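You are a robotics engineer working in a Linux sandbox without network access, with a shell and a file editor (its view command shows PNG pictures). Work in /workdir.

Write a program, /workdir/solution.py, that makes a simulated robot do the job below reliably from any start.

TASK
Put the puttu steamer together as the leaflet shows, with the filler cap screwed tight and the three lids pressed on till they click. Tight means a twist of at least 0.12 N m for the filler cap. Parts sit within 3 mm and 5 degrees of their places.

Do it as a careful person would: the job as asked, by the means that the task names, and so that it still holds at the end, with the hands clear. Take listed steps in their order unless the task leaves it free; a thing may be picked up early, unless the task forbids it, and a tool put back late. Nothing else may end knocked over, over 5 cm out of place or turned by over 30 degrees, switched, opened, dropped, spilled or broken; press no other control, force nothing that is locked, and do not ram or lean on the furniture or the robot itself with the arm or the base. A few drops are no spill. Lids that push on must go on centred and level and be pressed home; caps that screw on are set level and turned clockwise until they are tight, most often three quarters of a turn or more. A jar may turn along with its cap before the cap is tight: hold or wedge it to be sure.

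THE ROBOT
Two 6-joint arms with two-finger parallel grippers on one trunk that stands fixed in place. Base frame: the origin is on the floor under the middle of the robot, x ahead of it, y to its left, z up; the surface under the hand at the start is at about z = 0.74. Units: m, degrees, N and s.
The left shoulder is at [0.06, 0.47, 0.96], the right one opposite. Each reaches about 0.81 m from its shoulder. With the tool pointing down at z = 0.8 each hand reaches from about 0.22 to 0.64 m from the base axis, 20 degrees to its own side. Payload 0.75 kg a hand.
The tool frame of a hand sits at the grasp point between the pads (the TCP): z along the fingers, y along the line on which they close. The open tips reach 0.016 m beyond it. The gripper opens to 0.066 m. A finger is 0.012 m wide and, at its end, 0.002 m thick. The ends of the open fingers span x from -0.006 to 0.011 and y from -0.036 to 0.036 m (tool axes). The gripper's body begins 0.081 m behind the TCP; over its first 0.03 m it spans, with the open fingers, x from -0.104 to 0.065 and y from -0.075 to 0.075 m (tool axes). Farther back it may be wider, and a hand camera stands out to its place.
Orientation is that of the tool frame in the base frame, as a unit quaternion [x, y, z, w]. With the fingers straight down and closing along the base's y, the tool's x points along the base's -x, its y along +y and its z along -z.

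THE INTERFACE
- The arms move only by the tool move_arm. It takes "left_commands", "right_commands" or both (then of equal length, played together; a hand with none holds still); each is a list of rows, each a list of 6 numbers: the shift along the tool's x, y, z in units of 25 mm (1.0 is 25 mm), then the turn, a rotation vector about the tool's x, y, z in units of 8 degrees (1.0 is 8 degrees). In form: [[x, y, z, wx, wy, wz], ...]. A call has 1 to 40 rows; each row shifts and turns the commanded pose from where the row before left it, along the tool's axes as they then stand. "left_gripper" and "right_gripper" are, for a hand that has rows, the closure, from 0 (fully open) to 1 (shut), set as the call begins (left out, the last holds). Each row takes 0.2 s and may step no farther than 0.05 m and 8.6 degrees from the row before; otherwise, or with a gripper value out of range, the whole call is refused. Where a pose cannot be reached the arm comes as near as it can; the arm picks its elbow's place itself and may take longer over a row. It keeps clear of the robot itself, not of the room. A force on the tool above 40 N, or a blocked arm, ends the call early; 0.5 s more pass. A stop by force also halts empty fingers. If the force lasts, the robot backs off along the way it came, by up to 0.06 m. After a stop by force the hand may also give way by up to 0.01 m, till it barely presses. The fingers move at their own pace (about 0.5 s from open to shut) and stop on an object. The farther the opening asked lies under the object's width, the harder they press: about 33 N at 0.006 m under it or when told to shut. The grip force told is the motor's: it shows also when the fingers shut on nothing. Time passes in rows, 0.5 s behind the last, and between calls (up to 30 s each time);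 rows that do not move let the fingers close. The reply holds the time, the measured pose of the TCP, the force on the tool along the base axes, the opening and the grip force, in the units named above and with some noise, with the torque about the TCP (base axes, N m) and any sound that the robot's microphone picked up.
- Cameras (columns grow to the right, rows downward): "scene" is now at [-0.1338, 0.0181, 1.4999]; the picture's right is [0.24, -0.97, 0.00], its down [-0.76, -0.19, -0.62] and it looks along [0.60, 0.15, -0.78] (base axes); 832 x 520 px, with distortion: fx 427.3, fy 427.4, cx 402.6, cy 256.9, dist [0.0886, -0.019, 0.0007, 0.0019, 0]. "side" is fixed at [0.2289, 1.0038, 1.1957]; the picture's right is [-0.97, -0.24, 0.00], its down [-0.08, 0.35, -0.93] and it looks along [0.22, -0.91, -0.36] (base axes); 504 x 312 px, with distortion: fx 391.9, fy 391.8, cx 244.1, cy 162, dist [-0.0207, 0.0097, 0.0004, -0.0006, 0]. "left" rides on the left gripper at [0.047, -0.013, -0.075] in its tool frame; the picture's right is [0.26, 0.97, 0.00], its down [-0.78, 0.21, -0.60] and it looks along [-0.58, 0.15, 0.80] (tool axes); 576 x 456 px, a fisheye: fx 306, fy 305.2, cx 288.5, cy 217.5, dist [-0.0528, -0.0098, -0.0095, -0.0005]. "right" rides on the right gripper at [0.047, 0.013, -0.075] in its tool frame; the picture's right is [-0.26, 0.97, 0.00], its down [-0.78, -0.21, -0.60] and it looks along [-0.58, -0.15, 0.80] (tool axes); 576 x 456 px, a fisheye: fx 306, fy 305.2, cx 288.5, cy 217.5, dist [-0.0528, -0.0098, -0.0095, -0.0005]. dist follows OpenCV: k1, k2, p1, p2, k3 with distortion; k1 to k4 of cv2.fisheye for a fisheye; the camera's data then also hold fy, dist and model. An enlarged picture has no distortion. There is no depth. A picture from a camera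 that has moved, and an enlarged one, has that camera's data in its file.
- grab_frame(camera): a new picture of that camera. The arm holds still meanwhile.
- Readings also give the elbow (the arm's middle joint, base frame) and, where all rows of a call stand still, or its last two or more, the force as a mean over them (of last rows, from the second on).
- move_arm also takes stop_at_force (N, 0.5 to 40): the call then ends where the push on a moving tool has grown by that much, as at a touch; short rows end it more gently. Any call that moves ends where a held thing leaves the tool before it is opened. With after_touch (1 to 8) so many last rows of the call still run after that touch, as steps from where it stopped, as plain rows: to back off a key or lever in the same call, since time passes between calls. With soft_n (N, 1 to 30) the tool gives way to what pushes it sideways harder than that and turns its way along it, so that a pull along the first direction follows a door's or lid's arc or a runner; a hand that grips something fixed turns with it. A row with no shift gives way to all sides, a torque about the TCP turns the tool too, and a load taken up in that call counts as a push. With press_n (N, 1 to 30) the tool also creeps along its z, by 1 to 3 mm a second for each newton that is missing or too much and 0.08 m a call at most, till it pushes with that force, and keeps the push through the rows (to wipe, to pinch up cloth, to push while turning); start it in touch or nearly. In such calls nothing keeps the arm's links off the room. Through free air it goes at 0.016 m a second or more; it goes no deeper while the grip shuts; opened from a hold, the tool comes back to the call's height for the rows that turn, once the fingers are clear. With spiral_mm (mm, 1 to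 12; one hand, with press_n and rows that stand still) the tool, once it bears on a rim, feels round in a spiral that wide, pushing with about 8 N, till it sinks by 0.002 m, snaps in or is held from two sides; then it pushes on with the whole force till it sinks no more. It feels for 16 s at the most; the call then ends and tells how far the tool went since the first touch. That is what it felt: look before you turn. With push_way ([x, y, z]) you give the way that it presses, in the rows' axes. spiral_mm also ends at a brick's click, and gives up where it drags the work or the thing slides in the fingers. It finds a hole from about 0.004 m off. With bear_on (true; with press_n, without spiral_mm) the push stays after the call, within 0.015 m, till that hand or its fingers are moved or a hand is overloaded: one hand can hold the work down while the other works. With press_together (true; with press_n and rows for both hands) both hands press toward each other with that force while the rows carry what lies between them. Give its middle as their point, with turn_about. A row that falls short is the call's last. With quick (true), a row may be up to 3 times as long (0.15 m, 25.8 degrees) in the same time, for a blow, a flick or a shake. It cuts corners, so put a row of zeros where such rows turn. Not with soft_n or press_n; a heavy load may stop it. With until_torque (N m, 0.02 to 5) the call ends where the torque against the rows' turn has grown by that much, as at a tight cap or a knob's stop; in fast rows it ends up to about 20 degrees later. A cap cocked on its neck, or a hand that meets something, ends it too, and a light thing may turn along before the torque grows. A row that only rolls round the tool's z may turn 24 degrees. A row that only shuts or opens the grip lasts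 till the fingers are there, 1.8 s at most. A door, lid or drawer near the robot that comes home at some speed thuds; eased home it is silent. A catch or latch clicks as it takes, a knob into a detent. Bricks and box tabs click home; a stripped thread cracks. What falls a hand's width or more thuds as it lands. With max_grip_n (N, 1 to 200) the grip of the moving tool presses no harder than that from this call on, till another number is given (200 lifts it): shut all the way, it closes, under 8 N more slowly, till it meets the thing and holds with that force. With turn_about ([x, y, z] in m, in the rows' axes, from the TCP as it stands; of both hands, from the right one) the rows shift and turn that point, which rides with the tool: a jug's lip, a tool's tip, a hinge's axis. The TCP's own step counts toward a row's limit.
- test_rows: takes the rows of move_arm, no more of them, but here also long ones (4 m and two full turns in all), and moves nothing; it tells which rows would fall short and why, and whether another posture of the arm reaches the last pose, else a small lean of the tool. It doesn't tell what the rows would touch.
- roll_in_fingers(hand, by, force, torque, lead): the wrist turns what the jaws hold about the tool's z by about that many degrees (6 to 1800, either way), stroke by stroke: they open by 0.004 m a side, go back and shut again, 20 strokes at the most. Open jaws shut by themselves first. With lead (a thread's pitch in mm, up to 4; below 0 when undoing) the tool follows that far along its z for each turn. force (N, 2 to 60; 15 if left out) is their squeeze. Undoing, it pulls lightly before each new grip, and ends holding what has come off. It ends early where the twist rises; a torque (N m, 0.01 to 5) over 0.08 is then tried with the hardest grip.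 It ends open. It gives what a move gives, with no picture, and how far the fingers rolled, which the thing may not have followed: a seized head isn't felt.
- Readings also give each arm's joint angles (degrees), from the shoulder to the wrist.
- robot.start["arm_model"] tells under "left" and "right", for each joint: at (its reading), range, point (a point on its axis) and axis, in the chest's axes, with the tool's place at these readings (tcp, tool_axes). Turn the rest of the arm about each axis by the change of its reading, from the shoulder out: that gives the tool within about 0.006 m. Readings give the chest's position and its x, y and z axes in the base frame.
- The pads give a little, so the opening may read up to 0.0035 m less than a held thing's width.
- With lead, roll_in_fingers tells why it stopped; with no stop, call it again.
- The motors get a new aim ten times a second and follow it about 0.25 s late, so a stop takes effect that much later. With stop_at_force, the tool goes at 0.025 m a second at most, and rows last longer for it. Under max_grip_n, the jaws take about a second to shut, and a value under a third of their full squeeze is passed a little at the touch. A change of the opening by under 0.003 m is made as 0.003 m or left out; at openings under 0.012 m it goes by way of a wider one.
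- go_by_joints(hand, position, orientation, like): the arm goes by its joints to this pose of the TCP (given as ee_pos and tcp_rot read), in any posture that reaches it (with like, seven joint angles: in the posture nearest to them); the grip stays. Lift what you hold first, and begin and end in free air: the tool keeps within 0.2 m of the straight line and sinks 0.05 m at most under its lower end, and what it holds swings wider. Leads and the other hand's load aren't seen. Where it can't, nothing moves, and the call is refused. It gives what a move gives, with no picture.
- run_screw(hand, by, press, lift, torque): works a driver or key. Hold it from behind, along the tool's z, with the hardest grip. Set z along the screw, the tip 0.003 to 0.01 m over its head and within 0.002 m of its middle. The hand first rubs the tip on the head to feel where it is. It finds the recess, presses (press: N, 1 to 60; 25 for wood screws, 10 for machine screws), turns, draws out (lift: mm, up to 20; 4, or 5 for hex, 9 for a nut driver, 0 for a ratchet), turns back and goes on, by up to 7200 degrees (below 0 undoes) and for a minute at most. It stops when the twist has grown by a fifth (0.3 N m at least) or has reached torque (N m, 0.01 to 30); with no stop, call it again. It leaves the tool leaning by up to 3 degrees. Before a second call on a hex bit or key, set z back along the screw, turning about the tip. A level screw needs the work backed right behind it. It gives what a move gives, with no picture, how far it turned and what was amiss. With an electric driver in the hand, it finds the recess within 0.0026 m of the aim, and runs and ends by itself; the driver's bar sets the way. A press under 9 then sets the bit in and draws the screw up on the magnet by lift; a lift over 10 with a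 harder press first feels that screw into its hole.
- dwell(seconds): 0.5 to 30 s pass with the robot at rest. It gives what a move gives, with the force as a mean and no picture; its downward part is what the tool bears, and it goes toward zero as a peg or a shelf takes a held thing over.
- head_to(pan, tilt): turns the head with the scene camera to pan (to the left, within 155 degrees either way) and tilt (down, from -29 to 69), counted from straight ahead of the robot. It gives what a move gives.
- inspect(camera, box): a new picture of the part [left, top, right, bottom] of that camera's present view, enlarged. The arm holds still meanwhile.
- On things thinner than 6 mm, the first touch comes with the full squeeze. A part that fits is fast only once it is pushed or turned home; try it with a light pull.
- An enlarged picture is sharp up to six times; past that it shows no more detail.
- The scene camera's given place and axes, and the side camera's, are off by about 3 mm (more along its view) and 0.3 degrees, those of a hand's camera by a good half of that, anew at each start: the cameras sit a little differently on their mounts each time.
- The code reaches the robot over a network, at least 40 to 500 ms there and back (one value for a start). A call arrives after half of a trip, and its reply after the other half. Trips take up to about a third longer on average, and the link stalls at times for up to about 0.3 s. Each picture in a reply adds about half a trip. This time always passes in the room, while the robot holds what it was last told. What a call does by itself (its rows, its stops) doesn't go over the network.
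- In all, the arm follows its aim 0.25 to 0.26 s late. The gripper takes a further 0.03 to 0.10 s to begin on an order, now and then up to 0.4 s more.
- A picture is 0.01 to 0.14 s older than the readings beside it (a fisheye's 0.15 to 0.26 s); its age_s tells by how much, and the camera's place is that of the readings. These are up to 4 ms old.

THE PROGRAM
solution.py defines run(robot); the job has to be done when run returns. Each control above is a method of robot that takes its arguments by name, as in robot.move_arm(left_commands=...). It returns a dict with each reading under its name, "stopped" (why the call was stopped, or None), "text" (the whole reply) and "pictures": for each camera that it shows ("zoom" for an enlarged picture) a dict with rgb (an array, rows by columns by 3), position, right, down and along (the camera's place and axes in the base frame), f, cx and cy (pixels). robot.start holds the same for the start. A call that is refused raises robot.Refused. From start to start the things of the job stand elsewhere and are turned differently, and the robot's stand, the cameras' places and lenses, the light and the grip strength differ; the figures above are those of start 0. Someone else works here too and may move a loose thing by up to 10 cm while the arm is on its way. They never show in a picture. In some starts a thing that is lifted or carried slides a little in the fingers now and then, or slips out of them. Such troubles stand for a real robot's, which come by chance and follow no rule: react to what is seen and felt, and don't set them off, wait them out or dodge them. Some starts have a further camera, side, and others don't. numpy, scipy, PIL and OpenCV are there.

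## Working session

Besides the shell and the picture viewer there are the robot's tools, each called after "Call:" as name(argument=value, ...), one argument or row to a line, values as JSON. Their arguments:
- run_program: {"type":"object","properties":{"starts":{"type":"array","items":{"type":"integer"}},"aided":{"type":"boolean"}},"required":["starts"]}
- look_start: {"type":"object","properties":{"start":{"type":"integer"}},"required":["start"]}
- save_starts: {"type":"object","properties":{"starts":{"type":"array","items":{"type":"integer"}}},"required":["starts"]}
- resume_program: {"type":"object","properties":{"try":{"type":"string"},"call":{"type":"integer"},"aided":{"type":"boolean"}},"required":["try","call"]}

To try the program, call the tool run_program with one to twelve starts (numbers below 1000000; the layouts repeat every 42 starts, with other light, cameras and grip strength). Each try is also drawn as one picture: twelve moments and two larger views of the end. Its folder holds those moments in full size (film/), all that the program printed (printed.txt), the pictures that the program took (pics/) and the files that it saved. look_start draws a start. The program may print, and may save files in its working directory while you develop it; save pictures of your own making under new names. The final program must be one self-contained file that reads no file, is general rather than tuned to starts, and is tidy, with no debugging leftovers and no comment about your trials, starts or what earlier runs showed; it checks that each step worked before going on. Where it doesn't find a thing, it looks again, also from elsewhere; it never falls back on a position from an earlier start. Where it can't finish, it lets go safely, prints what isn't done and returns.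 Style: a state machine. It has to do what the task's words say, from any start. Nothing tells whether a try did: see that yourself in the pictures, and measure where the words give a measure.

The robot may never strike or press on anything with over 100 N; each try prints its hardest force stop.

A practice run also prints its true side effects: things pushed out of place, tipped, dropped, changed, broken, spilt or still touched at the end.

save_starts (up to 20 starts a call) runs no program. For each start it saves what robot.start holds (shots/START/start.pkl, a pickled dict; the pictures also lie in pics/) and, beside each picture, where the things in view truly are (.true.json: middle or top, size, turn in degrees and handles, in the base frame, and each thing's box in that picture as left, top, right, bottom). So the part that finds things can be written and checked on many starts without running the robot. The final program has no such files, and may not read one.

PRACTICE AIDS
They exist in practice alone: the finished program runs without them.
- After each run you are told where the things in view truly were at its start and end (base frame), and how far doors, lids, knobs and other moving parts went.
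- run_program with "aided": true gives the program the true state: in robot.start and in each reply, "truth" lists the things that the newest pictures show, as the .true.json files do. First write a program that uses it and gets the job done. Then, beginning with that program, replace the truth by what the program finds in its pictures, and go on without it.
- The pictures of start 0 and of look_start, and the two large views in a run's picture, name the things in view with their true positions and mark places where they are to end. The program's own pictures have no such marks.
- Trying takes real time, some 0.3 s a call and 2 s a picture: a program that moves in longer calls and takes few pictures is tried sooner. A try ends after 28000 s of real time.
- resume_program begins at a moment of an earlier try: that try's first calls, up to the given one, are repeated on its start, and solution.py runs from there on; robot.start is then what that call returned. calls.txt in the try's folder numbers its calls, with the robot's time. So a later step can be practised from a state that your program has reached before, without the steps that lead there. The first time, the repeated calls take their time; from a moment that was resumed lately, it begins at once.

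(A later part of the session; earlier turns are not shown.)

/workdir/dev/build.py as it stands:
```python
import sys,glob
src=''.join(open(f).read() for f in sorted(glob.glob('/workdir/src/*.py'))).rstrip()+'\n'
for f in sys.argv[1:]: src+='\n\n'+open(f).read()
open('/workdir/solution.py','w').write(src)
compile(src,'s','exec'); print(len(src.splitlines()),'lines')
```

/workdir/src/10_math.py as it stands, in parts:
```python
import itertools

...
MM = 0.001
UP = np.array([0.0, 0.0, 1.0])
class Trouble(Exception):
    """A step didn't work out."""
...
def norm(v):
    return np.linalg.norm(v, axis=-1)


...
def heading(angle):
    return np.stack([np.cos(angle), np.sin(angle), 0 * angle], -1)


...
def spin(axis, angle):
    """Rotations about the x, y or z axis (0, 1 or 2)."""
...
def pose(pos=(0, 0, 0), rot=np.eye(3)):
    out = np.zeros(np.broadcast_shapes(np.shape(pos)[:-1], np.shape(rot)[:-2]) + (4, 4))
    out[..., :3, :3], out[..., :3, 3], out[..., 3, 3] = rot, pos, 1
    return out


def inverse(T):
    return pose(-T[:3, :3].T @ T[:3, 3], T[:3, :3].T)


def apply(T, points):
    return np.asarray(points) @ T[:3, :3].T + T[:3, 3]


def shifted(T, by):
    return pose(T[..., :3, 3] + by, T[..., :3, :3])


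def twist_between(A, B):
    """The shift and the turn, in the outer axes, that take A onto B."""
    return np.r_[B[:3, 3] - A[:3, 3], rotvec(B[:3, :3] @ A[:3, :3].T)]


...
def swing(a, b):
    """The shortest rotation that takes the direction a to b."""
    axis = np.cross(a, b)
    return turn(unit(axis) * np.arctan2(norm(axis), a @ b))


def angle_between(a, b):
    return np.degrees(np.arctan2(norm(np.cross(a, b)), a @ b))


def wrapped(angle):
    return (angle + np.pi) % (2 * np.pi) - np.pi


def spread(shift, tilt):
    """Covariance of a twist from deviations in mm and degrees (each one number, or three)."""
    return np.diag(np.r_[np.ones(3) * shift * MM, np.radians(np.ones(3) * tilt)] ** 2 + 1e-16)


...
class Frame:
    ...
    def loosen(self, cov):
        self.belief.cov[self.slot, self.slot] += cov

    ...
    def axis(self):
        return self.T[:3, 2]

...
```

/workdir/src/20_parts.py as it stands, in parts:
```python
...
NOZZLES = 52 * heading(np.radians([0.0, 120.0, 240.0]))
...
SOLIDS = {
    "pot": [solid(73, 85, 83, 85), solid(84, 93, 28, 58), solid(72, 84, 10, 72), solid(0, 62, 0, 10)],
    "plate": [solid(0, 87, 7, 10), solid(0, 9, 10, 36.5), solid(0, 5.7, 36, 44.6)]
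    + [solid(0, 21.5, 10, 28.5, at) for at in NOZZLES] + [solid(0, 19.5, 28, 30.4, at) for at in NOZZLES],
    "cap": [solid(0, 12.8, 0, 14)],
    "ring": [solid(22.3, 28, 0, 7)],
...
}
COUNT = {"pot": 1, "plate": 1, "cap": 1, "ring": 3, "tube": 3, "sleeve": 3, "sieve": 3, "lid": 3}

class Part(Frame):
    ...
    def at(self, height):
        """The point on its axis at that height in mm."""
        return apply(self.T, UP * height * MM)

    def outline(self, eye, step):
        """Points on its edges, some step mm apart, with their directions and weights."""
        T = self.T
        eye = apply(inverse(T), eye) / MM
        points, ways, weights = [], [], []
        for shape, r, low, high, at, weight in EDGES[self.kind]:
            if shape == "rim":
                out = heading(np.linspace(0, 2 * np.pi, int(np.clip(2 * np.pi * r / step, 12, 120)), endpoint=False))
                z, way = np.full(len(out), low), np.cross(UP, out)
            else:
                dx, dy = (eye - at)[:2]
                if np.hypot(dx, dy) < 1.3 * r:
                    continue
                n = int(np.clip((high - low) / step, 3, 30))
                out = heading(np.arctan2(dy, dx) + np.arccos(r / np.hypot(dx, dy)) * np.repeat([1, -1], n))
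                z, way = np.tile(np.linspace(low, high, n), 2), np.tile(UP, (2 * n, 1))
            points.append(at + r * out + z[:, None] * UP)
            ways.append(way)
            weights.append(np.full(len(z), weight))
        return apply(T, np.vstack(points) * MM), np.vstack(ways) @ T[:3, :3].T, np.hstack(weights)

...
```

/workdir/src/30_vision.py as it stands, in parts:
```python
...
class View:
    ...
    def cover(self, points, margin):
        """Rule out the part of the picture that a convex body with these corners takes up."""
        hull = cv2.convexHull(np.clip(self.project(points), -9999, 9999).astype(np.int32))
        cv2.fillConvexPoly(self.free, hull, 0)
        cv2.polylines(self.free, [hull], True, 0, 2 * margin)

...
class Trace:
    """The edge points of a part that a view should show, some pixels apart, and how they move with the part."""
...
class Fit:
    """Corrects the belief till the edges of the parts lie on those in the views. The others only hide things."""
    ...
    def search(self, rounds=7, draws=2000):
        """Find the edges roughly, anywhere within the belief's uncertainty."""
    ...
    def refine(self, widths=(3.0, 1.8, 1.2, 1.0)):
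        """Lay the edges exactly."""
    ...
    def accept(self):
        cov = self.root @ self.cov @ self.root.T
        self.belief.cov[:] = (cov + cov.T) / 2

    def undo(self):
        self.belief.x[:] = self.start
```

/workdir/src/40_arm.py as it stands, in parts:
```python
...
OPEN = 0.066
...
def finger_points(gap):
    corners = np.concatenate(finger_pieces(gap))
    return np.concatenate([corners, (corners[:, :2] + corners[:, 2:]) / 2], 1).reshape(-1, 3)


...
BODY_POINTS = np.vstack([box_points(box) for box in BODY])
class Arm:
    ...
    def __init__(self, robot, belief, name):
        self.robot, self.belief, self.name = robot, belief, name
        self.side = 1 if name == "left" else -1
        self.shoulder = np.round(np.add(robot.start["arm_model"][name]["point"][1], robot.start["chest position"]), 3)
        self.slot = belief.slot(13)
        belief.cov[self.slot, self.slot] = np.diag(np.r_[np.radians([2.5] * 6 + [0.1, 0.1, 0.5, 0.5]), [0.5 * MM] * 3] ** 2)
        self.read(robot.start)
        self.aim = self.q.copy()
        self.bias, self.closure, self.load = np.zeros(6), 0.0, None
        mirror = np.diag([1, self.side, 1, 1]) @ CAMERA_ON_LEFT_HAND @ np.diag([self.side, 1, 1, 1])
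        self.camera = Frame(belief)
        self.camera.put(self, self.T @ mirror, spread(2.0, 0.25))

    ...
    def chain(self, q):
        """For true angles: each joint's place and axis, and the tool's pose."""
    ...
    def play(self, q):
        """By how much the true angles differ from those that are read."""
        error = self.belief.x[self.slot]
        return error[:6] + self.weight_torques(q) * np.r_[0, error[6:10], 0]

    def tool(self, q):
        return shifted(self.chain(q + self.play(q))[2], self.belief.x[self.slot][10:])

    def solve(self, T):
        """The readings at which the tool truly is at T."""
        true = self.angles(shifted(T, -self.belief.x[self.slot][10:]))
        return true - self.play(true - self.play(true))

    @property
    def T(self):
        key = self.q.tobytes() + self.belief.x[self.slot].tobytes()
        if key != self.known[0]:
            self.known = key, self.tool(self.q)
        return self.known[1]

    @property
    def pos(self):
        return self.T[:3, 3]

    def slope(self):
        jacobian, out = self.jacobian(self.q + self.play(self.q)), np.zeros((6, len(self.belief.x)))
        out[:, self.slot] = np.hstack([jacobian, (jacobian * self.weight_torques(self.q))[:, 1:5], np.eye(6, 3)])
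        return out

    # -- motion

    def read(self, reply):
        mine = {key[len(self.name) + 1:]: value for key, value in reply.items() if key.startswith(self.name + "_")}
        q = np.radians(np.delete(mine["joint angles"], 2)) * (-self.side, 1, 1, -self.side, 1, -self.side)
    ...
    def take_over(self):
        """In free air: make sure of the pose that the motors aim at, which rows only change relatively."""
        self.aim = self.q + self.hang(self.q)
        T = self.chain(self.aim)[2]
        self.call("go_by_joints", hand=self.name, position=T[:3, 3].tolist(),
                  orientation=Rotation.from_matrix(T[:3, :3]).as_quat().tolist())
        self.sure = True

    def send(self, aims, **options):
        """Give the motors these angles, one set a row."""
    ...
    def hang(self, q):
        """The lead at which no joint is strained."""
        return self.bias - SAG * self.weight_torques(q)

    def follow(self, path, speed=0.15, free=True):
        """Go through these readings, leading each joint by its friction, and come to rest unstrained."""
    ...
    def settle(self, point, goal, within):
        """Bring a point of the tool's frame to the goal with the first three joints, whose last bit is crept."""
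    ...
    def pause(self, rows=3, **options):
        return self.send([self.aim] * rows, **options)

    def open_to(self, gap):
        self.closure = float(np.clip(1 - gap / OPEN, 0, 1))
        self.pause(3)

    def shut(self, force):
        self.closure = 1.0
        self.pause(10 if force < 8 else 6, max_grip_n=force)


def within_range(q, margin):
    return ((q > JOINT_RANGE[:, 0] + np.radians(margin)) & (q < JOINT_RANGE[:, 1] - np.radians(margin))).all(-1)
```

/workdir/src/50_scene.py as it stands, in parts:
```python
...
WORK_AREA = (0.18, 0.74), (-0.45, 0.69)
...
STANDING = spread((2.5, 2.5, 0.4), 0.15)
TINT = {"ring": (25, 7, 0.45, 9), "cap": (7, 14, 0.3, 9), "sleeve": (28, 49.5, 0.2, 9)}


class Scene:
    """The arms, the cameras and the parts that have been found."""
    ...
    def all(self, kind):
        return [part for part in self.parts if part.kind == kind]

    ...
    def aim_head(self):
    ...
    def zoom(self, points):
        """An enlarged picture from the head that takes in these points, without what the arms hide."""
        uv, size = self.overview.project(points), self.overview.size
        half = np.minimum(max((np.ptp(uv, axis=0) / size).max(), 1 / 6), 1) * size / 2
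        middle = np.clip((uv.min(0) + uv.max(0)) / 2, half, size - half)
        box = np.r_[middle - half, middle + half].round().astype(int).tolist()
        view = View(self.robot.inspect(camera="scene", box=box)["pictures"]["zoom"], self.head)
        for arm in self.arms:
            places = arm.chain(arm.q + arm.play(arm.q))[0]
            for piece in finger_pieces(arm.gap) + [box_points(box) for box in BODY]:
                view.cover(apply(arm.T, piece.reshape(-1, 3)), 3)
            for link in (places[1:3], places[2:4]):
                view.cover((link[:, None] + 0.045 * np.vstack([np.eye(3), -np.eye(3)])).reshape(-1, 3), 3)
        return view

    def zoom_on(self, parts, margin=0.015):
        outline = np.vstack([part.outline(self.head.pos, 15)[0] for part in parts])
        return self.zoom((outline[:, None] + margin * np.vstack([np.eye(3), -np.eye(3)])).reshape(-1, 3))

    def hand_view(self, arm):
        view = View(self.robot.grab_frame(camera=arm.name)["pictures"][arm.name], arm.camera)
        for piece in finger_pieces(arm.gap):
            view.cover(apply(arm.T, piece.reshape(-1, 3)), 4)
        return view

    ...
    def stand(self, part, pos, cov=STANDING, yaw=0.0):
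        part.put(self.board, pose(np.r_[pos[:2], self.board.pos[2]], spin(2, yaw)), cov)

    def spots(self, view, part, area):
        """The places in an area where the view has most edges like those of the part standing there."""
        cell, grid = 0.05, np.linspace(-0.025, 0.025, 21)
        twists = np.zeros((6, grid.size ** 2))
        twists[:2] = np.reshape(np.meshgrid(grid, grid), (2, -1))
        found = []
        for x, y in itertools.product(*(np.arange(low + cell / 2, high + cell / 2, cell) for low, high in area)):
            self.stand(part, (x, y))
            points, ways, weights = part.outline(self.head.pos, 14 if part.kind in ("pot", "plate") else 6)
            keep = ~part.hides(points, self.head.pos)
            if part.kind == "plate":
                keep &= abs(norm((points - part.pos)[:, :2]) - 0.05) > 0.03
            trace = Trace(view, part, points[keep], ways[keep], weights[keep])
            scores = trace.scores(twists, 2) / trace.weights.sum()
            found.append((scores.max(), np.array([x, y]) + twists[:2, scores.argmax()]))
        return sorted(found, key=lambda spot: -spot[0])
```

```bash
cd /workdir; python3 - <<'E'
s=open('src/40_arm.py').read()
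s=s.replace("np.radians([2.5] * 6 + [0.1, 0.1, 0.5, 0.5])","np.radians([1.2, 0.8, 0.8, 2.5, 1.2, 2.5, 0.04, 0.06, 0.4, 0.6])").replace("spread(2.0, 0.25))","spread(1.5, 0.2))")
s=s.replace("self.bias, self.closure, self.load = np.zeros(6), 0.0, None","self.bias, self.closure, self.sure = np.zeros(6), 0.0, False\n        self.load, self.parked = None, False")
open('src/40_arm.py','w').write(s)
s=open('src/20_parts.py').read()
s=s.replace('''COUNT = {''','''HEIGHT = {kind: max(body[5] for body in bodies) for kind, bodies in SOLIDS.items()}
RADIUS = {kind: max(body[3] for body in bodies) for kind, bodies in SOLIDS.items()}
SKIN = {kind: np.vstack([(x, y, z) + outer * heading(np.linspace(0, 2 * np.pi, 4 + int(outer / 2), endpoint=False))
                         for x, y, _, outer, low, high in bodies
                         for z in np.linspace(low, high, 2 + int((high - low) / 15))]) * MM
        for kind, bodies in SOLIDS.items()}
COUNT = {''')
s=s.replace('''    def outline(self''','''    @property
    def middle(self):
        return self.at(HEIGHT[self.kind] / 2)

    @property
    def extent(self):
        return np.hypot(RADIUS[self.kind], HEIGHT[self.kind] / 2) * MM

    @property
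    def skin(self):
        return apply(self.T, SKIN[self.kind])

    def outline(self''')
open('src/20_parts.py','w').write(s)
s=open('src/50_scene.py').read()
s=s.replace('''TINT = {"ring": (25, 7, 0.45, 9), "cap": (7, 14, 0.3, 9), "sleeve": (28, 49.5, 0.2, 9)}\n''','')
s=s.replace('''        outline = np.vstack([part.outline(self.head.pos, 15)[0] for part in parts])
        return self.zoom((outline[:, None] + margin * np.vstack([np.eye(3), -np.eye(3)])).reshape(-1, 3))
''','''        return self.zoom(padded(np.vstack([part.skin for part in parts]), margin))
''').replace("view.cover((link[:, None] + 0.045 * np.vstack([np.eye(3), -np.eye(3)])).reshape(-1, 3), 3)","view.cover(padded(link, 0.045), 3)")
s=s.replace('''            trace = Trace(view, part, points[keep], ways[keep], weights[keep])
''','''            trace = Trace(view, part, points[keep], ways[keep], weights[keep])
''')
s=s.rstrip('\n')+'''

    def fit_standing(self, view, part, place):
        """Fit a part that stands near this place; the pose and the share of its edges that were found."""
        results = []
        for yaw in np.radians(np.arange(0, 120, 15) if part.kind == "plate" else [0]):
            self.stand(part, place, spread((2.5, 2.5, 3), (0.15, 0.15, 6 * (part.kind == "plate"))), yaw)
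            fit = Fit([view], [part], self.near(part)).search(3, 300).refine((2.0, 1.3, 1.0))
            results.append((fit.match()[0] * (fit.match()[1] > 25), part.T))
            fit.undo()
        return max(results, key=lambda result: result[0])

    def near(self, part):
        return [other for other in self.parts if other is not part and norm(other.middle - part.middle) < 0.3]

    def overlaps(self, part):
        core = (part.skin + part.middle) / 2
        return any(other.distance(part.skin).min() < -0.004 or norm(other.middle - core).min() < 0.6 * RADIUS[other.kind] * MM
                   for other in self.near(part))

    def confirm(self, part, T, least):
        """Take a close look at a part that may stand at T, and count it as found if it does."""
        part.put(self.board, T, spread((3, 3, 5), (0.3, 0.3, 2 * (part.kind == "plate"))))
        if self.overlaps(part):
            return False
        view = self.zoom_on([part])
        fit = Fit([view], [part], self.near(part)).search().refine()
        found, sunk = part.T, abs(part.pos[2] - self.board.pos[2]) > 0.006 and self.parts
        fit.undo()
        note("confirm", part.kind, found[:3, 3], fit.match())
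        if fit.match()[0] < least:
            return False
        if not sunk:
            ray = found[:3, 3] - self.head.pos
            level = found[:3, 3] + ray * (self.board.pos[2] - found[2, 3]) / ray[2]
            self.stand(part, level, spread((2.5, 2.5, 0.4), (0.15, 0.15, 1.0 * (part.kind == "plate"))), np.arctan2(found[1, 0], found[0, 0]))
        else:
            part.put(self.board, found, spread(4, 0.3))
        Fit([view], [part], self.near(part)).search().refine().accept()
        self.missing.remove(part)
        self.parts.append(part)
        return True

    def find(self, area=WORK_AREA, least=0.8):
        """Search an area for the missing parts, standing upright."""
        cuts = [np.linspace(low, high, 1 + int(np.ceil((high - low) / most))) for (low, high), most in zip(area, (0.3, 0.4))]
        tiles = [(across, along) for across in zip(cuts[0], cuts[0][1:]) for along in zip(cuts[1], cuts[1][1:])]
        views = [self.zoom(padded(np.array(list(itertools.product(*tile, (0.75, 0.87)))), 0.06)) for tile in tiles]
        for kind in COUNT:
            wanted = [part for part in self.missing if part.kind == kind]
            if not wanted:
                continue
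            spots = sorted((spot + (view,) for view, tile in zip(views, tiles) for spot in self.spots(view, wanted[0], tile)),
                           key=lambda spot: -spot[0])
            places, fits = [], []
            for score, place, view in spots:
                self.stand(wanted[0], place)
                if score > 0.45 and len(places) < len(wanted) + 4 and all(norm(place - other) > 0.012 for other in places) \\
                        and not self.overlaps(wanted[0]):
                    places.append(place)
                    fits.append(self.fit_standing(view, wanted[0], place))
                    if sum(match > 0.9 for match, _ in fits) == len(wanted):
                        break
            for match, T in sorted(fits, key=lambda fit: -fit[0]):
                if wanted and match > least and self.confirm(wanted[0], T, least - 0.1):
                    wanted.pop(0)

    # -- keeping track

    def look(self, focus, arm=None, head=True, least=0.55):
        """Correct the belief from fresh pictures; tells whether the parts in focus were where they were expected."""
        for part in self.parts:
            part.loosen(spread(0.04, 0.01))
        views = ([self.hand_view(arm)] if arm else []) + ([self.zoom_on(focus)] if head and focus else [])
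        for draws in (2000, 8000):
            fit = Fit(views, self.parts).search(8, draws).refine()
            shown = [fit.match(part) for part in focus]
            good = fit.match()[0] > 0.6 and all(match > least and count > 15 for match, count in shown)
            note("look", fit, focus, good)
            if good:
                fit.accept()
                return True
            fit.undo()
        return False


'''
open('src/50_scene.py','w').write(s)
s=open('src/10_math.py').read()
s=s.replace('''def twist_between''','''def padded(points, margin):
    return (points[:, None] + margin * np.vstack([np.eye(3), -np.eye(3)])).reshape(-1, 3)


def twist_between''')
s=s.replace('''def apply(T, points):
    return np.asarray(points) @ T[:3, :3].T + T[:3, 3]
''','''def apply(T, points):
    if T.ndim > 2:
        return points @ np.swapaxes(T[:, :3, :3], 1, 2) + T[:, None, :3, 3]
    return np.asarray(points) @ T[:3, :3].T + T[:3, 3]
''')
open('src/10_math.py','w').write(s)
E
cat > src/60_plan.py <<'E'
# ---------------------------------------------------------------- planning grips and ways

# How each part is held: that point along the finger lies at that height on the part, with the tips no lower than
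# floor (mm); the opening before and the force; the leans of the tool to choose from, best first (degrees; below 0
# the camera is on the upper side, from where it sees down through the part).
Grip = namedtuple("Grip", "pad height floor width opening force leans")
GRIPS = {
    "plate": Grip(4, 27, 13, 18, 34, 40, (0, 10, -10, 20, -20)),
    "cap": Grip(8, 9.5, 2, 25.8, 42, 25, (0, 10, 20)),
    "ring": Grip(12, 5.5, 1.5, 56, 66, 3, (0, -10, 10, -20, 20, 30)),
    "tube": Grip(0, 135, 100, 50, 66, 25, (-30, -38, -22, -46, 20, 30, 40, 50)),
    "sleeve": Grip(2, 37, 15, 59.6, 66, 15, (-30, -22, -38, -46, 20, 30, 40, 50)),
    "sieve": Grip(5, 118, 100, 10.8, 32, 25, (-30, -38, -46, -54, 30, 40, 50, 60)),
    "lid": Grip(8, 21, 11.5, 15.8, 34, 40, (-20, -30, 10, 20, 30, -40, 40, 50)),
}
HOVER = 0.03
Seat = namedtuple("Seat", "holder offset stroke spare yaws")
Way = namedtuple("Way", "cost lean tool q short")
ANY_YAW = np.radians(np.arange(0, 360, 10))


def hold_for(kind, lean):
    """The part's pose in the tool's frame when it is held with that lean."""
    grip, lean = GRIPS[kind], np.radians(lean)
    height = max(grip.height, grip.floor + (16 - grip.pad) * np.cos(lean) + 6 * abs(np.sin(lean)))
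    return inverse(pose(UP * height * MM, spin(1, np.pi - lean)) @ pose((-2 * MM, 0, -grip.pad * MM)))


def strain(q):
    """A cost for postures near a limit or a singularity; infinite for those that won't do."""
    degrees = np.degrees(q)
    cost = (np.maximum(40 - degrees[..., 2], 0) / 15) ** 2 + (np.maximum(30 - degrees[..., 4], 0) / 12) ** 2 \
        + (degrees[..., 3] / 40) ** 2 + (np.maximum(abs(degrees[..., 5]) - 160, 0) / 12) ** 2
    return np.where(within_range(q, 5) & (degrees[..., 2] > 15) & (degrees[..., 4] > 10), cost, np.inf)


class Planner:
    def __init__(self, scene):
        self.scene = scene

    def distance(self, points, parts, most=0.03):
        """For each set of points, how near it comes to the parts."""
        least = np.full(len(points), most)
        low, high = points.min((0, 1)), points.max((0, 1))
        for part in parts:
            middle, reach = part.middle, part.extent + most
            if norm(middle - np.clip(middle, low, high)) < reach:
                close = ((points - middle) ** 2).sum(-1) < reach ** 2
                if close.any():
                    np.minimum.at(least, np.nonzero(close)[0], part.distance(points[close]))
        return least

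    def clearance(self, arm, q, gap, held=None, hold=None, met=()):
        """How near the arm and what it holds come to anything at each posture. What is to be met may come nearer."""
        tools = arm.tool(q)
        places = arm.chain(q + arm.play(q))[0]
        forearm = places[:, 3, None] + np.linspace(0, 1, 12)[:, None] * (places[:, 2] - places[:, 3])[:, None]
        hand = apply(tools, np.vstack([finger_points(gap), BODY_POINTS]))
        others = [part for part in self.scene.parts if part is not held and part not in met]
        ground = min([self.scene.board.pos[2]] + [part.skin[:, 2].min() for part in met if part is not self.scene.board])
        gaps = [self.distance(hand, others), self.distance(forearm, others, 0.07) - 0.04,
                hand[..., 2].min(1) - ground + 0.008 * bool(met),
                self.distance(hand, [part for part in met if part is not self.scene.board]) + 0.005]
        if held:
            load = apply(tools @ hold, SKIN[held.kind])
            gaps += [self.distance(load, others) + 0.003 * bool(met), load[..., 2].min(1) - ground + bool(met)]
        return np.min(gaps, 0)

    def ways(self, arm, target, hold, yaws, heights, check, lean=None, tries=7):
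        """The best few ways to have a part, held so, at the target and at the heights above it."""
        tools = target @ pose(rot=spin(2, yaws)) @ inverse(hold)
        q = arm.solve(shifted(tools[:, None], heights[:, None] * UP))
        costs = strain(q).max(1) + np.where(abs(np.diff(q, axis=1)).max((1, 2)) < 1, 0, np.inf)
        found = []
        for k in np.argsort(costs)[:3 * tries]:
            if np.isfinite(costs[k]) and (len(found) < tries):
                cost, short = check(q[k])
                if np.isfinite(cost):
                    found.append(Way(costs[k] + cost, lean, tools[k], q[k], short))
        return sorted(found, key=lambda way: way.cost)

    def ways_to_take(self, arm, part, lean):
        def check(q):
            room = self.clearance(arm, q, GRIPS[part.kind].opening * MM, met=[part]).min()
            return (crowding(room) if room > 0.005 else np.inf), 0.0

        return self.ways(arm, part.T, hold_for(part.kind, lean), ANY_YAW, np.array([0, 0.5, 1.2]) * HOVER, check, lean)

    def ways_to_seat(self, arm, part, hold, seat, lean=None):
        heights = np.r_[np.arange(0, seat.stroke, 0.006 if seat.spare else 0.012), seat.stroke + np.array([0, 0.6]) * HOVER]
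        met = [seat.holder] + [other for other in self.scene.parts if rides_with(other, seat) and other is not part]

        def check(q):
            room = self.clearance(arm, q, min(OPEN, (GRIPS[part.kind].width + 6) * MM), part, hold, met)
            stop = np.nonzero(room < 0.0055)[0].max(initial=-1) + 1
            if stop == len(heights) or heights[stop] > seat.spare:
                return np.inf, 0.0
            return crowding(room[stop:].mean()) + heights[stop] / 0.012, heights[stop]

        return self.ways(arm, seat_pose(seat), hold, seat.yaws, heights, check, lean)

    def transfer(self, arm, part, seat):
        """The best pair of ways to take the part and to seat it, with their cost; None if there is none."""
        best = None
        for rank, lean in enumerate(GRIPS[part.kind].leans):
            if best and best[0] < 0.5 * rank + 1:
                break
            takes = self.ways_to_take(arm, part, lean)
            seats = takes and self.ways_to_seat(arm, part, hold_for(part.kind, lean), seat._replace(yaws=ANY_YAW), lean)
            for take, put in itertools.product(takes, seats):
                cost = 0.5 * rank + take.cost + put.cost + (abs(take.q[0, 5] - put.q[0, 5]) / 2) ** 2
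                if not best or cost < best[0]:
                    best = cost, take, put
        return best

    def route(self, arm, goal):
        """Postures that lead from the present one to the goal, well clear of everything."""
        hold = arm.load and inverse(arm.T) @ arm.load.T
        rooms, legs = {}, {}

        def detours(q):
            T = arm.tool(q)
            inward = -heading(q[0])
            found = [arm.solve(shifted(T, up * UP + back * inward))
                     for up, back in ((0.03, 0), (0.07, 0), (0.12, 0), (0.17, 0), (0.02, 0.08), (0.07, 0.04), (0.12, 0.06), (0.17, 0.1), (0.24, 0.15))]
            return [q] + [other for other in found if np.isfinite(strain(other)) and abs(other - q).max() < 1.6]

        def length(a, b):
            return norm((b - a) * (0.55, 0.55, 0.4, 0.15, 0.25, 0.1))

        def free(i, j):
            if (i, j) not in legs:
                q = np.linspace(nodes[i], nodes[j], 2 + int(length(nodes[i], nodes[j]) / 0.015))
                tools = arm.tool(q)
                room = self.clearance(arm, q, arm.gap, arm.load, hold)
                allowed = np.min([ends[k] - 0.003 + 0.08 * norm(tools[:, :3, 3] - tips[k]) for k in (0, 1)] + [0 * room + 0.018], 0)
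                upright = not arm.load or ((tools @ hold)[:, 2, 2] > min(0.8, arm.load.axis[2] - 0.05)).all()
                legs[i, j] = i == j or upright and (room >= allowed).all()
            return legs[i, j]

        outs, ins = detours(arm.q), detours(goal)
        nodes, last = outs + ins, len(outs)
        ends = self.clearance(arm, np.array([arm.q, goal]), arm.gap, arm.load, hold)
        tips = arm.tool(np.array([arm.q, goal]))[:, :3, 3]
        routes = [(0, i, j, last) for i in range(last) for j in range(last, len(nodes))]
        for route in sorted(routes, key=lambda route: sum(length(nodes[i], nodes[j]) for i, j in zip(route, route[1:]))):
            if free(*route[:2]) and free(*route[2:]) and free(*route[1:3]):
                return [nodes[j] for i, j in zip(route, route[1:]) if i != j]
        raise Trouble(f"no free way for the {arm.name} arm")


def crowding(room):
    return (max(0.016 - room, 0) / 0.008) ** 2


def seat_pose(seat):
    return seat.holder.T @ pose(np.asarray(seat.offset) * MM)


def rides_with(part, seat):
    """Whether a part is already on the axis of a seat."""
    return norm((part.pos - seat_pose(seat)[:3, 3])[:2]) < 0.01


E
sed -i 's/^import itertools/import itertools\nfrom collections import namedtuple/' src/10_math.py
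```

```text
(no output)
```

```bash
cd /workdir; python3 - <<'E'
s=open('src/60_plan.py').read()
s=s.replace('"cost lean tool q short"','"cost lean yaw q short"').replace("Way(costs[k] + cost, lean, tools[k], q[k], short)","Way(costs[k] + cost, lean, yaws[k], q[k], short)")
s=s.replace("""                cost = 0.5 * rank + take.cost + put.cost + (abs(take.q[0, 5] - put.q[0, 5]) / 2) ** 2
""","""                askew = abs(wrapped(put.yaw - take.yaw - seat.yaws)).min()
                cost = 0.5 * rank + take.cost + put.cost + ((take.q[0, 5] - put.q[0, 5]) / 2) ** 2 + (askew / 0.15) ** 2
""")
s=s.replace("+ (degrees[..., 3] / 40) ** 2 +","+ (degrees[..., 3] / 40) ** 2 + abs(degrees[..., 5]) / 2000 +")
open('src/60_plan.py','w').write(s)
E
cat > src/70_job.py <<'E'
# ---------------------------------------------------------------- the job

LEAFLET = [("plate", 0), ("cap", 0)] + [(kind, n) for kind in ("ring", "tube", "sleeve", "sieve", "lid") for n in range(3)]

# Where each kind sits: on what, how high on it, how high above that it first meets something, and from how high
# above it the hand may let it slide the rest of the way (mm).
SEATS = {
    "plate": ("pot", 78, 7, 0),
    "cap": ("plate", 36.5, 8, 0),
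    "ring": ("plate", 10, 20.4, 0),
    "tube": ("plate", 17, 13.4, 0),
    "sleeve": ("tube", 45, 105, 60),
    "sieve": ("tube", 13.4, 136.6, 45),
    "lid": ("tube", 143, 7, 0),
}


def tool_pose(arm, way, reach, height, lean=0.0, roll=0.0):
    """A tool pose by direction, distance from the shoulder, height, lean and roll, as for the left arm (degrees)."""
    way, lean, roll = np.radians([way * arm.side, lean, roll * arm.side])
    return pose(np.r_[arm.shoulder[:2], height] + reach * heading(way), spin(2, way) @ spin(1, np.pi - lean) @ spin(2, roll))


class Job:
    """A state machine: each state does one thing, checks it and returns the next state."""

    def __init__(self, robot):
        self.robot, self.scene = robot, Scene(robot)
        self.planner = Planner(self.scene)
        self.todo, self.fitted = list(LEAFLET), {}
        self.arm = self.part = self.seat = self.way = self.spots = self.nozzles = None
        self.troubles = 0

    def run(self, state=None):
        state = state or self.survey
        while state:
            note("state", self, state)
            try:
                state = state()
            except (Trouble, self.robot.Refused) as trouble:
                print(f"{state.__name__}: {trouble}")
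                state = None

    # -- moves

    def travel(self, arm, goal):
        if not arm.sure:
            arm.take_over()
        arm.parked = False
        route = self.planner.route(arm, goal)
        for q in route:
            arm.follow([q], 0.14 if arm.load else 0.18)

    def park(self, arm):
        if not arm.parked:
            self.travel(arm, arm.solve(tool_pose(arm, 25, 0.27, 1.07, 0, 60)))
            arm.parked = True

    def rise(self, height, speed=0.05):
        self.arm.follow(self.arm.line(shifted(self.arm.T, height * UP)), speed)

    @property
    def hold(self):
        return inverse(self.arm.T) @ self.part.T

    def tool_over_seat(self, height):
        """The tool's pose with the held part that high above its seat."""
        return shifted(seat_pose(self.seat) @ pose(rot=spin(2, self.way.yaw)), height * UP) @ inverse(self.hold)

    def height_over_seat(self):
        return apply(inverse(seat_pose(self.seat)), self.part.pos)[2]

    def seat_for(self, kind, n):
        holder, height, stroke, spare = SEATS[kind]
        holder = self.scene.all("pot")[0] if holder == "pot" else self.fitted[holder, n * (holder == "tube")]
        offset, yaws = height * UP, ANY_YAW
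        inward = inverse(holder.T)[:3] @ np.r_[self.scene.left.shoulder, 1]
        if kind == "plate":
            yaws = np.arctan2(inward[1], inward[0]) + np.radians(np.add.outer([0, 120, 240], [-8, 0, 8]).ravel())
        elif kind in ("ring", "tube"):
            self.nozzles = self.nozzles or sorted(NOZZLES, key=lambda nozzle: nozzle @ inward)
            offset = offset + self.nozzles[n]
        return Seat(holder, offset, stroke * MM, spare * MM, yaws)

    # -- states

    def survey(self):
        """Put the arms aside, find the parts, and learn from them where the hands truly are."""
        scene = self.scene
        for arm in scene.arms:
            self.park(arm)
        scene.aim_head()
        scene.find()
        if not scene.all("pot"):
            raise Trouble("the pot is not to be seen")
        standing = np.array([part.pos[:2] for part in scene.parts if abs(part.pos[2] - scene.board.pos[2]) < 0.003])
        self.spots = cv2.convexHull(standing.astype(np.float32))
        for arm, way in ((scene.right, -42), (scene.left, -25)):
            for turned, reach, height, lean, roll in ((0, 0.42, 1.02, 0, 0), (-12, 0.52, 1.0, 28, 150), (8, 0.4, 0.98, 0, 80)):
                self.travel(arm, arm.solve(tool_pose(arm, way + turned, reach, height, lean, roll)))
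                arm.pause(2)
                scene.look([], arm)
            self.park(arm)
        return self.choose

    def choose(self):
        """Take up the leaflet's next step: pick a part for it, and have it handed on if it is out of reach."""
        if not self.todo:
            return self.finish
        scene, (kind, n) = self.scene, self.todo[0]
        seat = self.seat_for(kind, n)
        loose = sorted((part for part in scene.all(kind) if part not in self.fitted.values()),
                       key=lambda part: norm(part.pos - scene.left.shoulder))
        if not loose:
            raise Trouble(f"no {kind} is to be seen")
        plans = []
        for part in loose:
            plan = self.planner.transfer(scene.left, part, seat)
            if plan:
                plans.append((plan[0], scene.left, part, seat, plan[1]))
                if plan[1].cost < 1:
                    break
        if min([plan[0] for plan in plans], default=np.inf) > 3:
            for part in loose:
                relay = self.relay(part, seat)
                if relay:
                    plans.append(relay)
                    break
        if not plans:
            raise Trouble(f"no way to bring a {kind} to its place")
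        note("plans", [(round(p[0], 1), p[1].name, p[2].pos, p[4].lean) for p in plans])
        _, self.arm, self.part, self.seat, self.way = min(plans, key=lambda plan: plan[0])
        return self.approach

    def relay(self, part, seat):
        """A plan for the right arm to stand a part where the left arm can take it well."""
        scene, planner = self.scene, self.planner
        if norm((part.pos - scene.right.shoulder)[:2]) > norm((part.pos - scene.left.shoulder)[:2]) + 0.06:
            return None
        grid = np.array([(x, y, scene.board.pos[2]) for x, y in itertools.product(*(np.arange(*ends, 0.015) for ends in WORK_AREA))
                         if cv2.pointPolygonTest(self.spots, (x, y), True) > 0.012])
        room = np.min([norm((grid - other.pos)[:, :2]) - RADIUS[other.kind] * MM for other in scene.parts if other is not part], 0)
        room -= RADIUS[part.kind] * MM
        costs = np.maximum(norm(grid - scene.left.shoulder) - 0.56, 0) + np.maximum(norm(grid - scene.right.shoulder) - 0.6, 0) \
            + 2 * np.maximum(0.05 - room, 0) + np.where(room > 0.012, 0, np.inf)
        was, tried, best = part.local, [], None
        for k in np.argsort(costs):
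            if len(tried) >= (3 if best else 10) or not np.isfinite(costs[k]):
                break
            if all(norm(grid[k] - other) > 0.025 for other in tried):
                tried.append(grid[k])
                spot = Seat(scene.board, apply(inverse(scene.board.T), grid[k]) / MM, 0.003, 0, ANY_YAW)
                first = planner.transfer(scene.right, part, spot)
                part.local = pose(spot.offset * MM)
                second = first and planner.transfer(scene.left, part, seat)
                part.local = was
                if second and (not best or second[0] + 0.3 * first[0] + 2 < best[0]):
                    best = second[0] + 0.3 * first[0] + 2, scene.right, part, spot, first[1]
        return best

    def approach(self):
        """Bring the open hand over the part and see exactly where that is."""
        arm, part = self.arm, self.part
        for other in self.scene.arms:
            if other is not arm:
                self.park(other)
        arm.open_to(GRIPS[part.kind].opening * MM)
        self.travel(arm, self.way.q[-1])
        arm.pause(2)
        part.loosen(spread((1, 1, 0.1), 0.05))
        if not self.scene.look([part], arm, head=False):
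            raise Trouble(f"the {part.kind} is not where it was")
        return self.grasp

    def grasp(self):
        arm, part, grip = self.arm, self.part, GRIPS[self.part.kind]
        tool = part.T @ pose(rot=spin(2, self.way.yaw)) @ inverse(hold_for(part.kind, self.way.lean))
        arm.follow(arm.line(shifted(tool, 0.8 * HOVER * UP)), 0.04)
        arm.follow(arm.line(shifted(tool, 0.001 * UP)), 0.03)
        arm.settle(np.zeros(3), tool[:3, 3], 0.0008)
        arm.shut(grip.force)
        note("grasp", part.kind, arm.gap, twist_between(tool, arm.T))
        if not -5 < arm.gap / MM - grip.width < 2:
            raise Trouble(f"the fingers closed to {arm.gap / MM:.0f} mm on the {part.kind}")
        across = arm.T[:3, 1]
        part.put(arm, shifted(part.T, across * (across @ (arm.pos - part.at(grip.height)))), spread(1.0, 1.0))
        arm.load = part
        self.rise(HOVER, 0.04)
        return self.carry

    def carry(self):
        arm = self.arm
        ways = self.planner.ways_to_seat(arm, self.part, self.hold, self.seat)
        if not ways:
            raise Trouble(f"no way to seat the {self.part.kind}")
        self.way = min(ways, key=lambda way: way.cost + ((way.q[0, 5] - arm.q[5]) / 2) ** 2)
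        note("way", self.way.cost, np.degrees(self.way.q[0]), self.way.short)
        self.travel(arm, self.way.q[-1])
        return self.align

    def align(self):
        """See how the part lies in the hand and against its seat, and bring it just over that."""
        arm, part, seat = self.arm, self.part, self.seat
        part.loosen(spread(1.5, 1.5))
        arm.pause(2)
        if not self.scene.look([part], arm):
            raise Trouble(f"the {part.kind} is not seen in the hand")
        for again in range(2):
            touch = arm.solve(self.tool_over_seat(seat.stroke))
            poised = arm.tool(touch - 0.004 * self.shoulder_step())
            arm.follow(arm.line(poised), 0.03)
            if not again:
                arm.pause(2)
                before = apply(inverse(seat_pose(seat)), part.pos)
                self.scene.look([part], arm)
                note("second look", before / MM, apply(inverse(seat_pose(seat)), part.pos) / MM)
        foot = self.hold[:3, 3]
        miss = arm.settle(foot, apply(poised, foot), 0.0004)
        note("settled", miss / MM)
        return self.insert

    def shoulder_step(self):
        """The change of the angles that lowers the held part by a unit with the shoulder alone."""
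        return np.eye(6)[1] / norm((self.part.pos - self.arm.shoulder)[:2])

    def lower_to(self, height, speed=0.02):
        self.arm.follow(self.arm.line(self.tool_over_seat(height)), speed, free=False)
        note("lower", height / MM, apply(inverse(seat_pose(self.seat)), self.part.pos) / MM, self.arm.force)
        return self.height_over_seat() - height

    def insert(self):
        arm, seat = self.arm, self.seat
        start = arm.q
        for depth in (0.009, 0.012):
            if self.height_over_seat() > seat.stroke - 0.003:
                arm.follow([start + depth * self.shoulder_step()], 0.012, free=False)
                note("enter", seat.stroke / MM, apply(inverse(seat_pose(self.seat)), self.part.pos) / MM, arm.force)
        if self.part.kind in ("cap", "lid") and seat.holder is not self.scene.board:
            return getattr(self, "screw" if self.part.kind == "cap" else "press")
        if self.height_over_seat() > seat.stroke - 0.002:
            raise Trouble(f"the {self.part.kind} doesn't go in")
        end = self.way.short or -0.003
        while self.height_over_seat() > end + 0.025:
            if self.lower_to(self.height_over_seat() - 0.02, 0.03) > 0.007:
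                raise Trouble(f"the {self.part.kind} sticks")
        self.lower_to(end)
        return self.release

    def release(self):
        arm, part, seat = self.arm, self.part, self.seat
        arm.send([arm.q + arm.hang(arm.q)] * 2)
        arm.open_to(min(OPEN, (GRIPS[part.kind].width + 10) * MM))
        target = seat_pose(seat)
        lying = pose(target[:3, 3], swing(part.axis, target[:3, 2]) @ part.T[:3, :3])
        back = seat.stroke + 0.6 * HOVER - self.height_over_seat()
        part.put(seat.holder, lying, spread((1.5, 1.5, 1.5), 1.2))
        arm.load = None
        if seat.holder is not self.scene.board:
            self.fitted[self.todo[0]] = part
        self.rise(max(back, HOVER), 0.04)
        return self.check

    def check(self):
        arm, part, seat = self.arm, self.part, self.seat
        arm.pause(2)
        if not self.scene.look([part], arm):
            raise Trouble(f"the {part.kind} is not seen in its place")
        off, tilt = apply(inverse(seat_pose(seat)), part.pos) / MM, angle_between(part.axis, seat.holder.axis)
        note("CHECK", part.kind, off, tilt)
        if seat.holder is not self.scene.board:
            self.todo.pop(0)
        return self.choose

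    def screw(self):
        return None

    def press(self):
        return None

    def finish(self):
        for arm in self.scene.arms:
            self.park(arm)


def run(robot):
    Job(robot).run()
E
cat > dev/tail.py <<'E'
import pickle, time, os
np.set_printoptions(precision=2, suppress=True, linewidth=200)
class Proxy:
    def __init__(s, robot, n=0): s.r, s.n, s.start, s.Refused, s.t = robot, n, robot.start, robot.Refused, 0
    def __getattr__(s, name):
        if name.startswith('__'): raise AttributeError(name)
        def f(**k):
            s.n += 1; r = getattr(s.r, name)(**k); s.t = r.get('t', s.t); s.last = r
            if r.get('truth'): s.truth = r['truth']
            for line in r['text'].splitlines():
                if 'sound' in line.lower() or 'hear' in line.lower() or (r.get('stopped') and line.startswith('stopped')): note('HEARD', line)
            return r
        return f
class P(pickle.Pickler):
    def persistent_id(s, o): return 'robot' if isinstance(o, Proxy) else ('c', o.__name__) if isinstance(o, type) and globals().get(o.__name__) is o and o.__module__ == Job.__module__ else None
class U(pickle.Unpickler):
    def persistent_load(s, i): return ROBOT if i == 'robot' else globals()[i[1]]
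def overlay(view, fit):
    im = view.rgb[..., ::-1].copy(); im[view.free == 0] = im[view.free == 0] * 0.7 + np.array([40, 0, 0])
    for trace, hit in fit.hits:
        if trace.view is view:
            for (u, v), h in zip(np.round(trace.uv).astype(int), hit): im[v, u] = (0, 255, 0) if h else (0, 0, 255)
    return im
def note(tag, *a):
    log = open('log.txt', 'a'); head = f'{ROBOT.n:4d} {ROBOT.t:6.1f}'
    if tag == 'state':
        job, st = a; a = (st.__name__, job.todo[:1], job.arm and job.arm.name, f'cpu {time.process_time():.0f} wall {time.time() - T0:.0f}')
        os.makedirs('st', exist_ok=True); ov = job.scene.overview
        if ov is not None: ov.rgb = ov.image = ov.smooth = ov.free = None
        with open(f'st/{ROBOT.n}.pkl', 'wb') as f: P(f).dump((job, st.__name__))
    if tag == 'look':
        fit, focus, good = a; os.makedirs('ov', exist_ok=True); out = []
        for k, v in enumerate(fit.views):
            cv2.imwrite(f'ov/{ROBOT.n:04d}_{k}.jpg', overlay(v, fit), [cv2.IMWRITE_JPEG_QUALITY, 93])
            out.append('%.2f/%d' % fit.match(None, v) + ''.join(' %s %.2f/%d' % ((p.kind,) + fit.match(p, v)) for p in focus))
        a = (good, ' | '.join(out), 'u %.1f' % norm(fit.u), 'low:' + ','.join('%s %.2f/%d' % ((p.kind,) + fit.match(p)) for p in fit.parts if fit.match(p)[0] < .6 and fit.match(p)[1] > 25))
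    if tag == 'grasp': a = a[:2] + (a[2] * np.repeat([1000, 57.3], 3),)
    if tag == 'confirm': a = (a[0], a[1] * 1000, '%.2f/%d' % a[2])
    print(head, tag, *[round(x, 4) if isinstance(x, float) else x for x in a], file=log)
def run(robot):
    global ROBOT, T0
    T0 = time.time(); ROBOT = Proxy(robot)
    if RESUME:
        ROBOT.n = RESUME[1]; job, name = U(open(f'/workdir/runs/{RESUME[0]}/st/{RESUME[1]}.pkl', 'rb')).load()
        for k, v in vars(Job.__new__(Job)).items(): pass
        job.run(getattr(job, RESUME[2] if len(RESUME) > 2 else name))
    else:
        job = Job(ROBOT)
        if SKIP: job.todo = [s for s in job.todo if s[0] not in SKIP]
        job.run()
    print('todo', job.todo[:1], len(job.todo), 'wall', round(time.time() - T0))
E
cat > dev/b.sh <<'E'
#!/bin/bash
# usage: b.sh 'RESUME=...' ['SKIP=...'] [extra files]
cd /workdir; printf 'RESUME=None; SKIP=()\n%s\n' "$1" > tmp/opt.py; shift; python3 dev/build.py dev/tail.py "$@" tmp/opt.py
E
chmod +x dev/b.sh; dev/b.sh "SKIP=('cap',)"
```

```text
1379 lines
```

Call:
run_program(
  starts=[1],
)

```text
start 1: the program ran to its end; ended at 132 s after 84 calls; force stops 0; side effects: none; picture: runs/010_start1/film.png
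truly, at the start (base frame, m): puttu pot middle [0.492, 0.178, 0.794], turned 90.0 degrees; nozzle plate middle [0.498, 0.393, 0.774], turned 87.0 degrees; sealing ring middle [0.324, 0.481, 0.755], turned 113.0 degrees; puttu tube middle [0.611, 0.023, 0.827], turned 82.0 degrees; coir sleeve middle [0.457, 0.018, 0.777], turned 90.0 degrees; stemmed sieve middle [0.523, 0.554, 0.814], turned 96.0 degrees; sealing ring middle [0.344, 0.378, 0.755], turned 90.0 degrees; puttu tube middle [0.599, -0.062, 0.827], turned 90.0 degrees; coir sleeve middle [0.469, -0.056, 0.777], turned 87.0 degrees; stemmed sieve middle [0.454, 0.526, 0.814], turned 118.0 degrees; sealing ring middle [0.315, 0.29, 0.755], turned 8.0 degrees; puttu tube middle [0.578, -0.227, 0.827], turned -154.0 degrees; coir sleeve middle [0.415, -0.209, 0.777], turned -39.0 degrees; stemmed sieve middle [0.384, 0.564, 0.814], turned -169.0 degrees; filler cap middle [0.303, 0.165, 0.759], turned -95.0 degrees; tube lid middle [0.352, 0.018, 0.765], turned 90.0 degrees
truly, at the end (base frame, m): puttu pot middle [0.492, 0.178, 0.794], turned 90.0 degrees; nozzle plate middle [0.493, 0.178, 0.852], turned 56.0 degrees; sealing ring middle [0.324, 0.481, 0.755], turned 113.0 degrees; puttu tube middle [0.611, 0.023, 0.827], turned 82.0 degrees; coir sleeve middle [0.457, 0.018, 0.777], turned 90.0 degrees; stemmed sieve middle [0.523, 0.554, 0.814], turned 96.0 degrees; sealing ring middle [0.344, 0.378, 0.755], turned 90.0 degrees; puttu tube middle [0.599, -0.062, 0.827], turned 90.0 degrees; coir sleeve middle [0.469, -0.056, 0.777], turned 87.0 degrees; stemmed sieve middle [0.454, 0.526, 0.814], turned 118.0 degrees; sealing ring middle [0.315, 0.29, 0.755], turned 8.0 degrees; puttu tube middle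 [0.578, -0.227, 0.827], turned -154.0 degrees; coir sleeve middle [0.415, -0.209, 0.777], turned -39.0 degrees; stemmed sieve middle [0.384, 0.564, 0.814], turned -169.0 degrees; filler cap middle [0.303, 0.165, 0.759], turned -95.0 degrees; tube lid middle [0.352, 0.018, 0.765], turned 90.0 degrees
choose: no way to bring a ring to its place
todo [('ring', 0)] 15 wall 248
```

```bash
cd /workdir; cut -c1-200 runs/010_start1/log.txt | head -90
```

```text
   0    0.0 state survey [('plate', 0)] None cpu 0 wall 0
  14   12.7 confirm pot [490.84 175.28 750.87] 0.99/240
  15   12.7 confirm plate [497.9  390.67 750.24] 0.94/663
  16   12.7 confirm cap [303.15 163.02 750.17] 0.93/84
  17   12.7 confirm ring [344.23 376.28 749.02] 0.99/213
  18   12.7 confirm ring [315.25 288.25 748.8 ] 0.99/224
  19   12.7 confirm ring [324.55 479.83 748.39] 0.98/204
  20   12.7 confirm tube [ 578.43 -230.2   749.5 ] 0.97/251
  21   12.7 confirm tube [599.18 -64.64 750.4 ] 0.98/251
  22   12.7 confirm tube [610.87  20.41 750.76] 0.98/250
  23   12.7 confirm sleeve [468.34 -58.46 751.4 ] 0.97/276
  24   12.7 confirm sleeve [ 413.89 -211.51  751.91] 0.99/280
  25   12.7 confirm sleeve [ 700.46 -271.6   745.93] 0.96/72
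  26   12.7 confirm sieve [383.08 561.35 751.01] 0.98/152
  27   12.7 confirm sieve [453.17 523.4  750.93] 0.96/152
  28   12.7 confirm sieve [522.66 551.67 750.48] 1.00/146
  29   12.7 confirm lid [352.8   15.59 748.07] 0.96/195
  30   12.7 confirm lid [353.24 -79.99 747.3 ] 0.95/194
  31   12.7 confirm lid [ 319.4  -232.03  746.21] 0.93/192
  34   37.3 look True 0.96/609 u 1.8 low:
  37   45.2 look True 0.92/887 u 1.9 low:
  40   51.3 look True 0.84/999 u 2.6 low:sleeve 0.00/49
  44   60.4 look True 0.93/893 u 1.2 low:
  47   68.2 look True 0.90/851 u 1.7 low:sleeve 0.00/45
  50   74.0 look True 0.93/1164 u 1.3 low:
  51   77.9 state choose [('plate', 0)] None cpu 19 wall 142
  51   77.9 plans [(np.float64(0.7), 'left', array([0.5 , 0.39, 0.75]), 0)]
  51   77.9 state approach [('plate', 0)] left cpu 19 wall 142
  55   84.2 look True 0.96/590 plate 0.95/475 u 2.8 low:
  55   84.2 state grasp [('plate', 0)] left cpu 20 wall 151
  59   92.8 grasp plate 0.0172 [-0.59 -0.2   0.05 -0.05  0.2  -0.02]
  60   95.2 state carry [('plate', 0)] left cpu 20 wall 169
  60   95.2 way 0.0095 [-33.91  50.96  56.99  -0.63  71.85 -18.54] 0.0
  62  100.8 state align [('plate', 0)] left cpu 20 wall 178
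  65  101.8 look True 0.93/421 plate 0.94/334 | 0.94/804 plate 0.93/479 u 1.8 low:
  69  106.0 look True 0.92/401 plate 0.94/333 | 0.93/791 plate 0.93/473 u 2.3 low:
  69  106.0 second look [ 1.07 -1.38 11.63] [ 1.08 -1.14 11.49]
  76  121.6 settled 0.367
  76  121.6 state insert [('plate', 0)] left cpu 21 wall 219
  77  124.0 enter 7.0 [-1.55  1.48  3.47] [-7.6  4.9 -3.3]
  78  126.1 lower -3.0 [ 0.55  0.4  -0.7 ] [ 5.1 -4.3  2.7]
  78  126.1 state release [('plate', 0)] left cpu 21 wall 230
  81  131.2 state check [('plate', 0)] left cpu 21 wall 240
  84  132.2 look True 0.91/516 plate 0.93/464 | 0.93/774 plate 0.92/551 u 1.3 low:
  84  132.2 CHECK plate [ 0.81  0.06 -0.53] 0.083
  84  132.2 state choose [('ring', 0)] left cpu 22 wall 245
```

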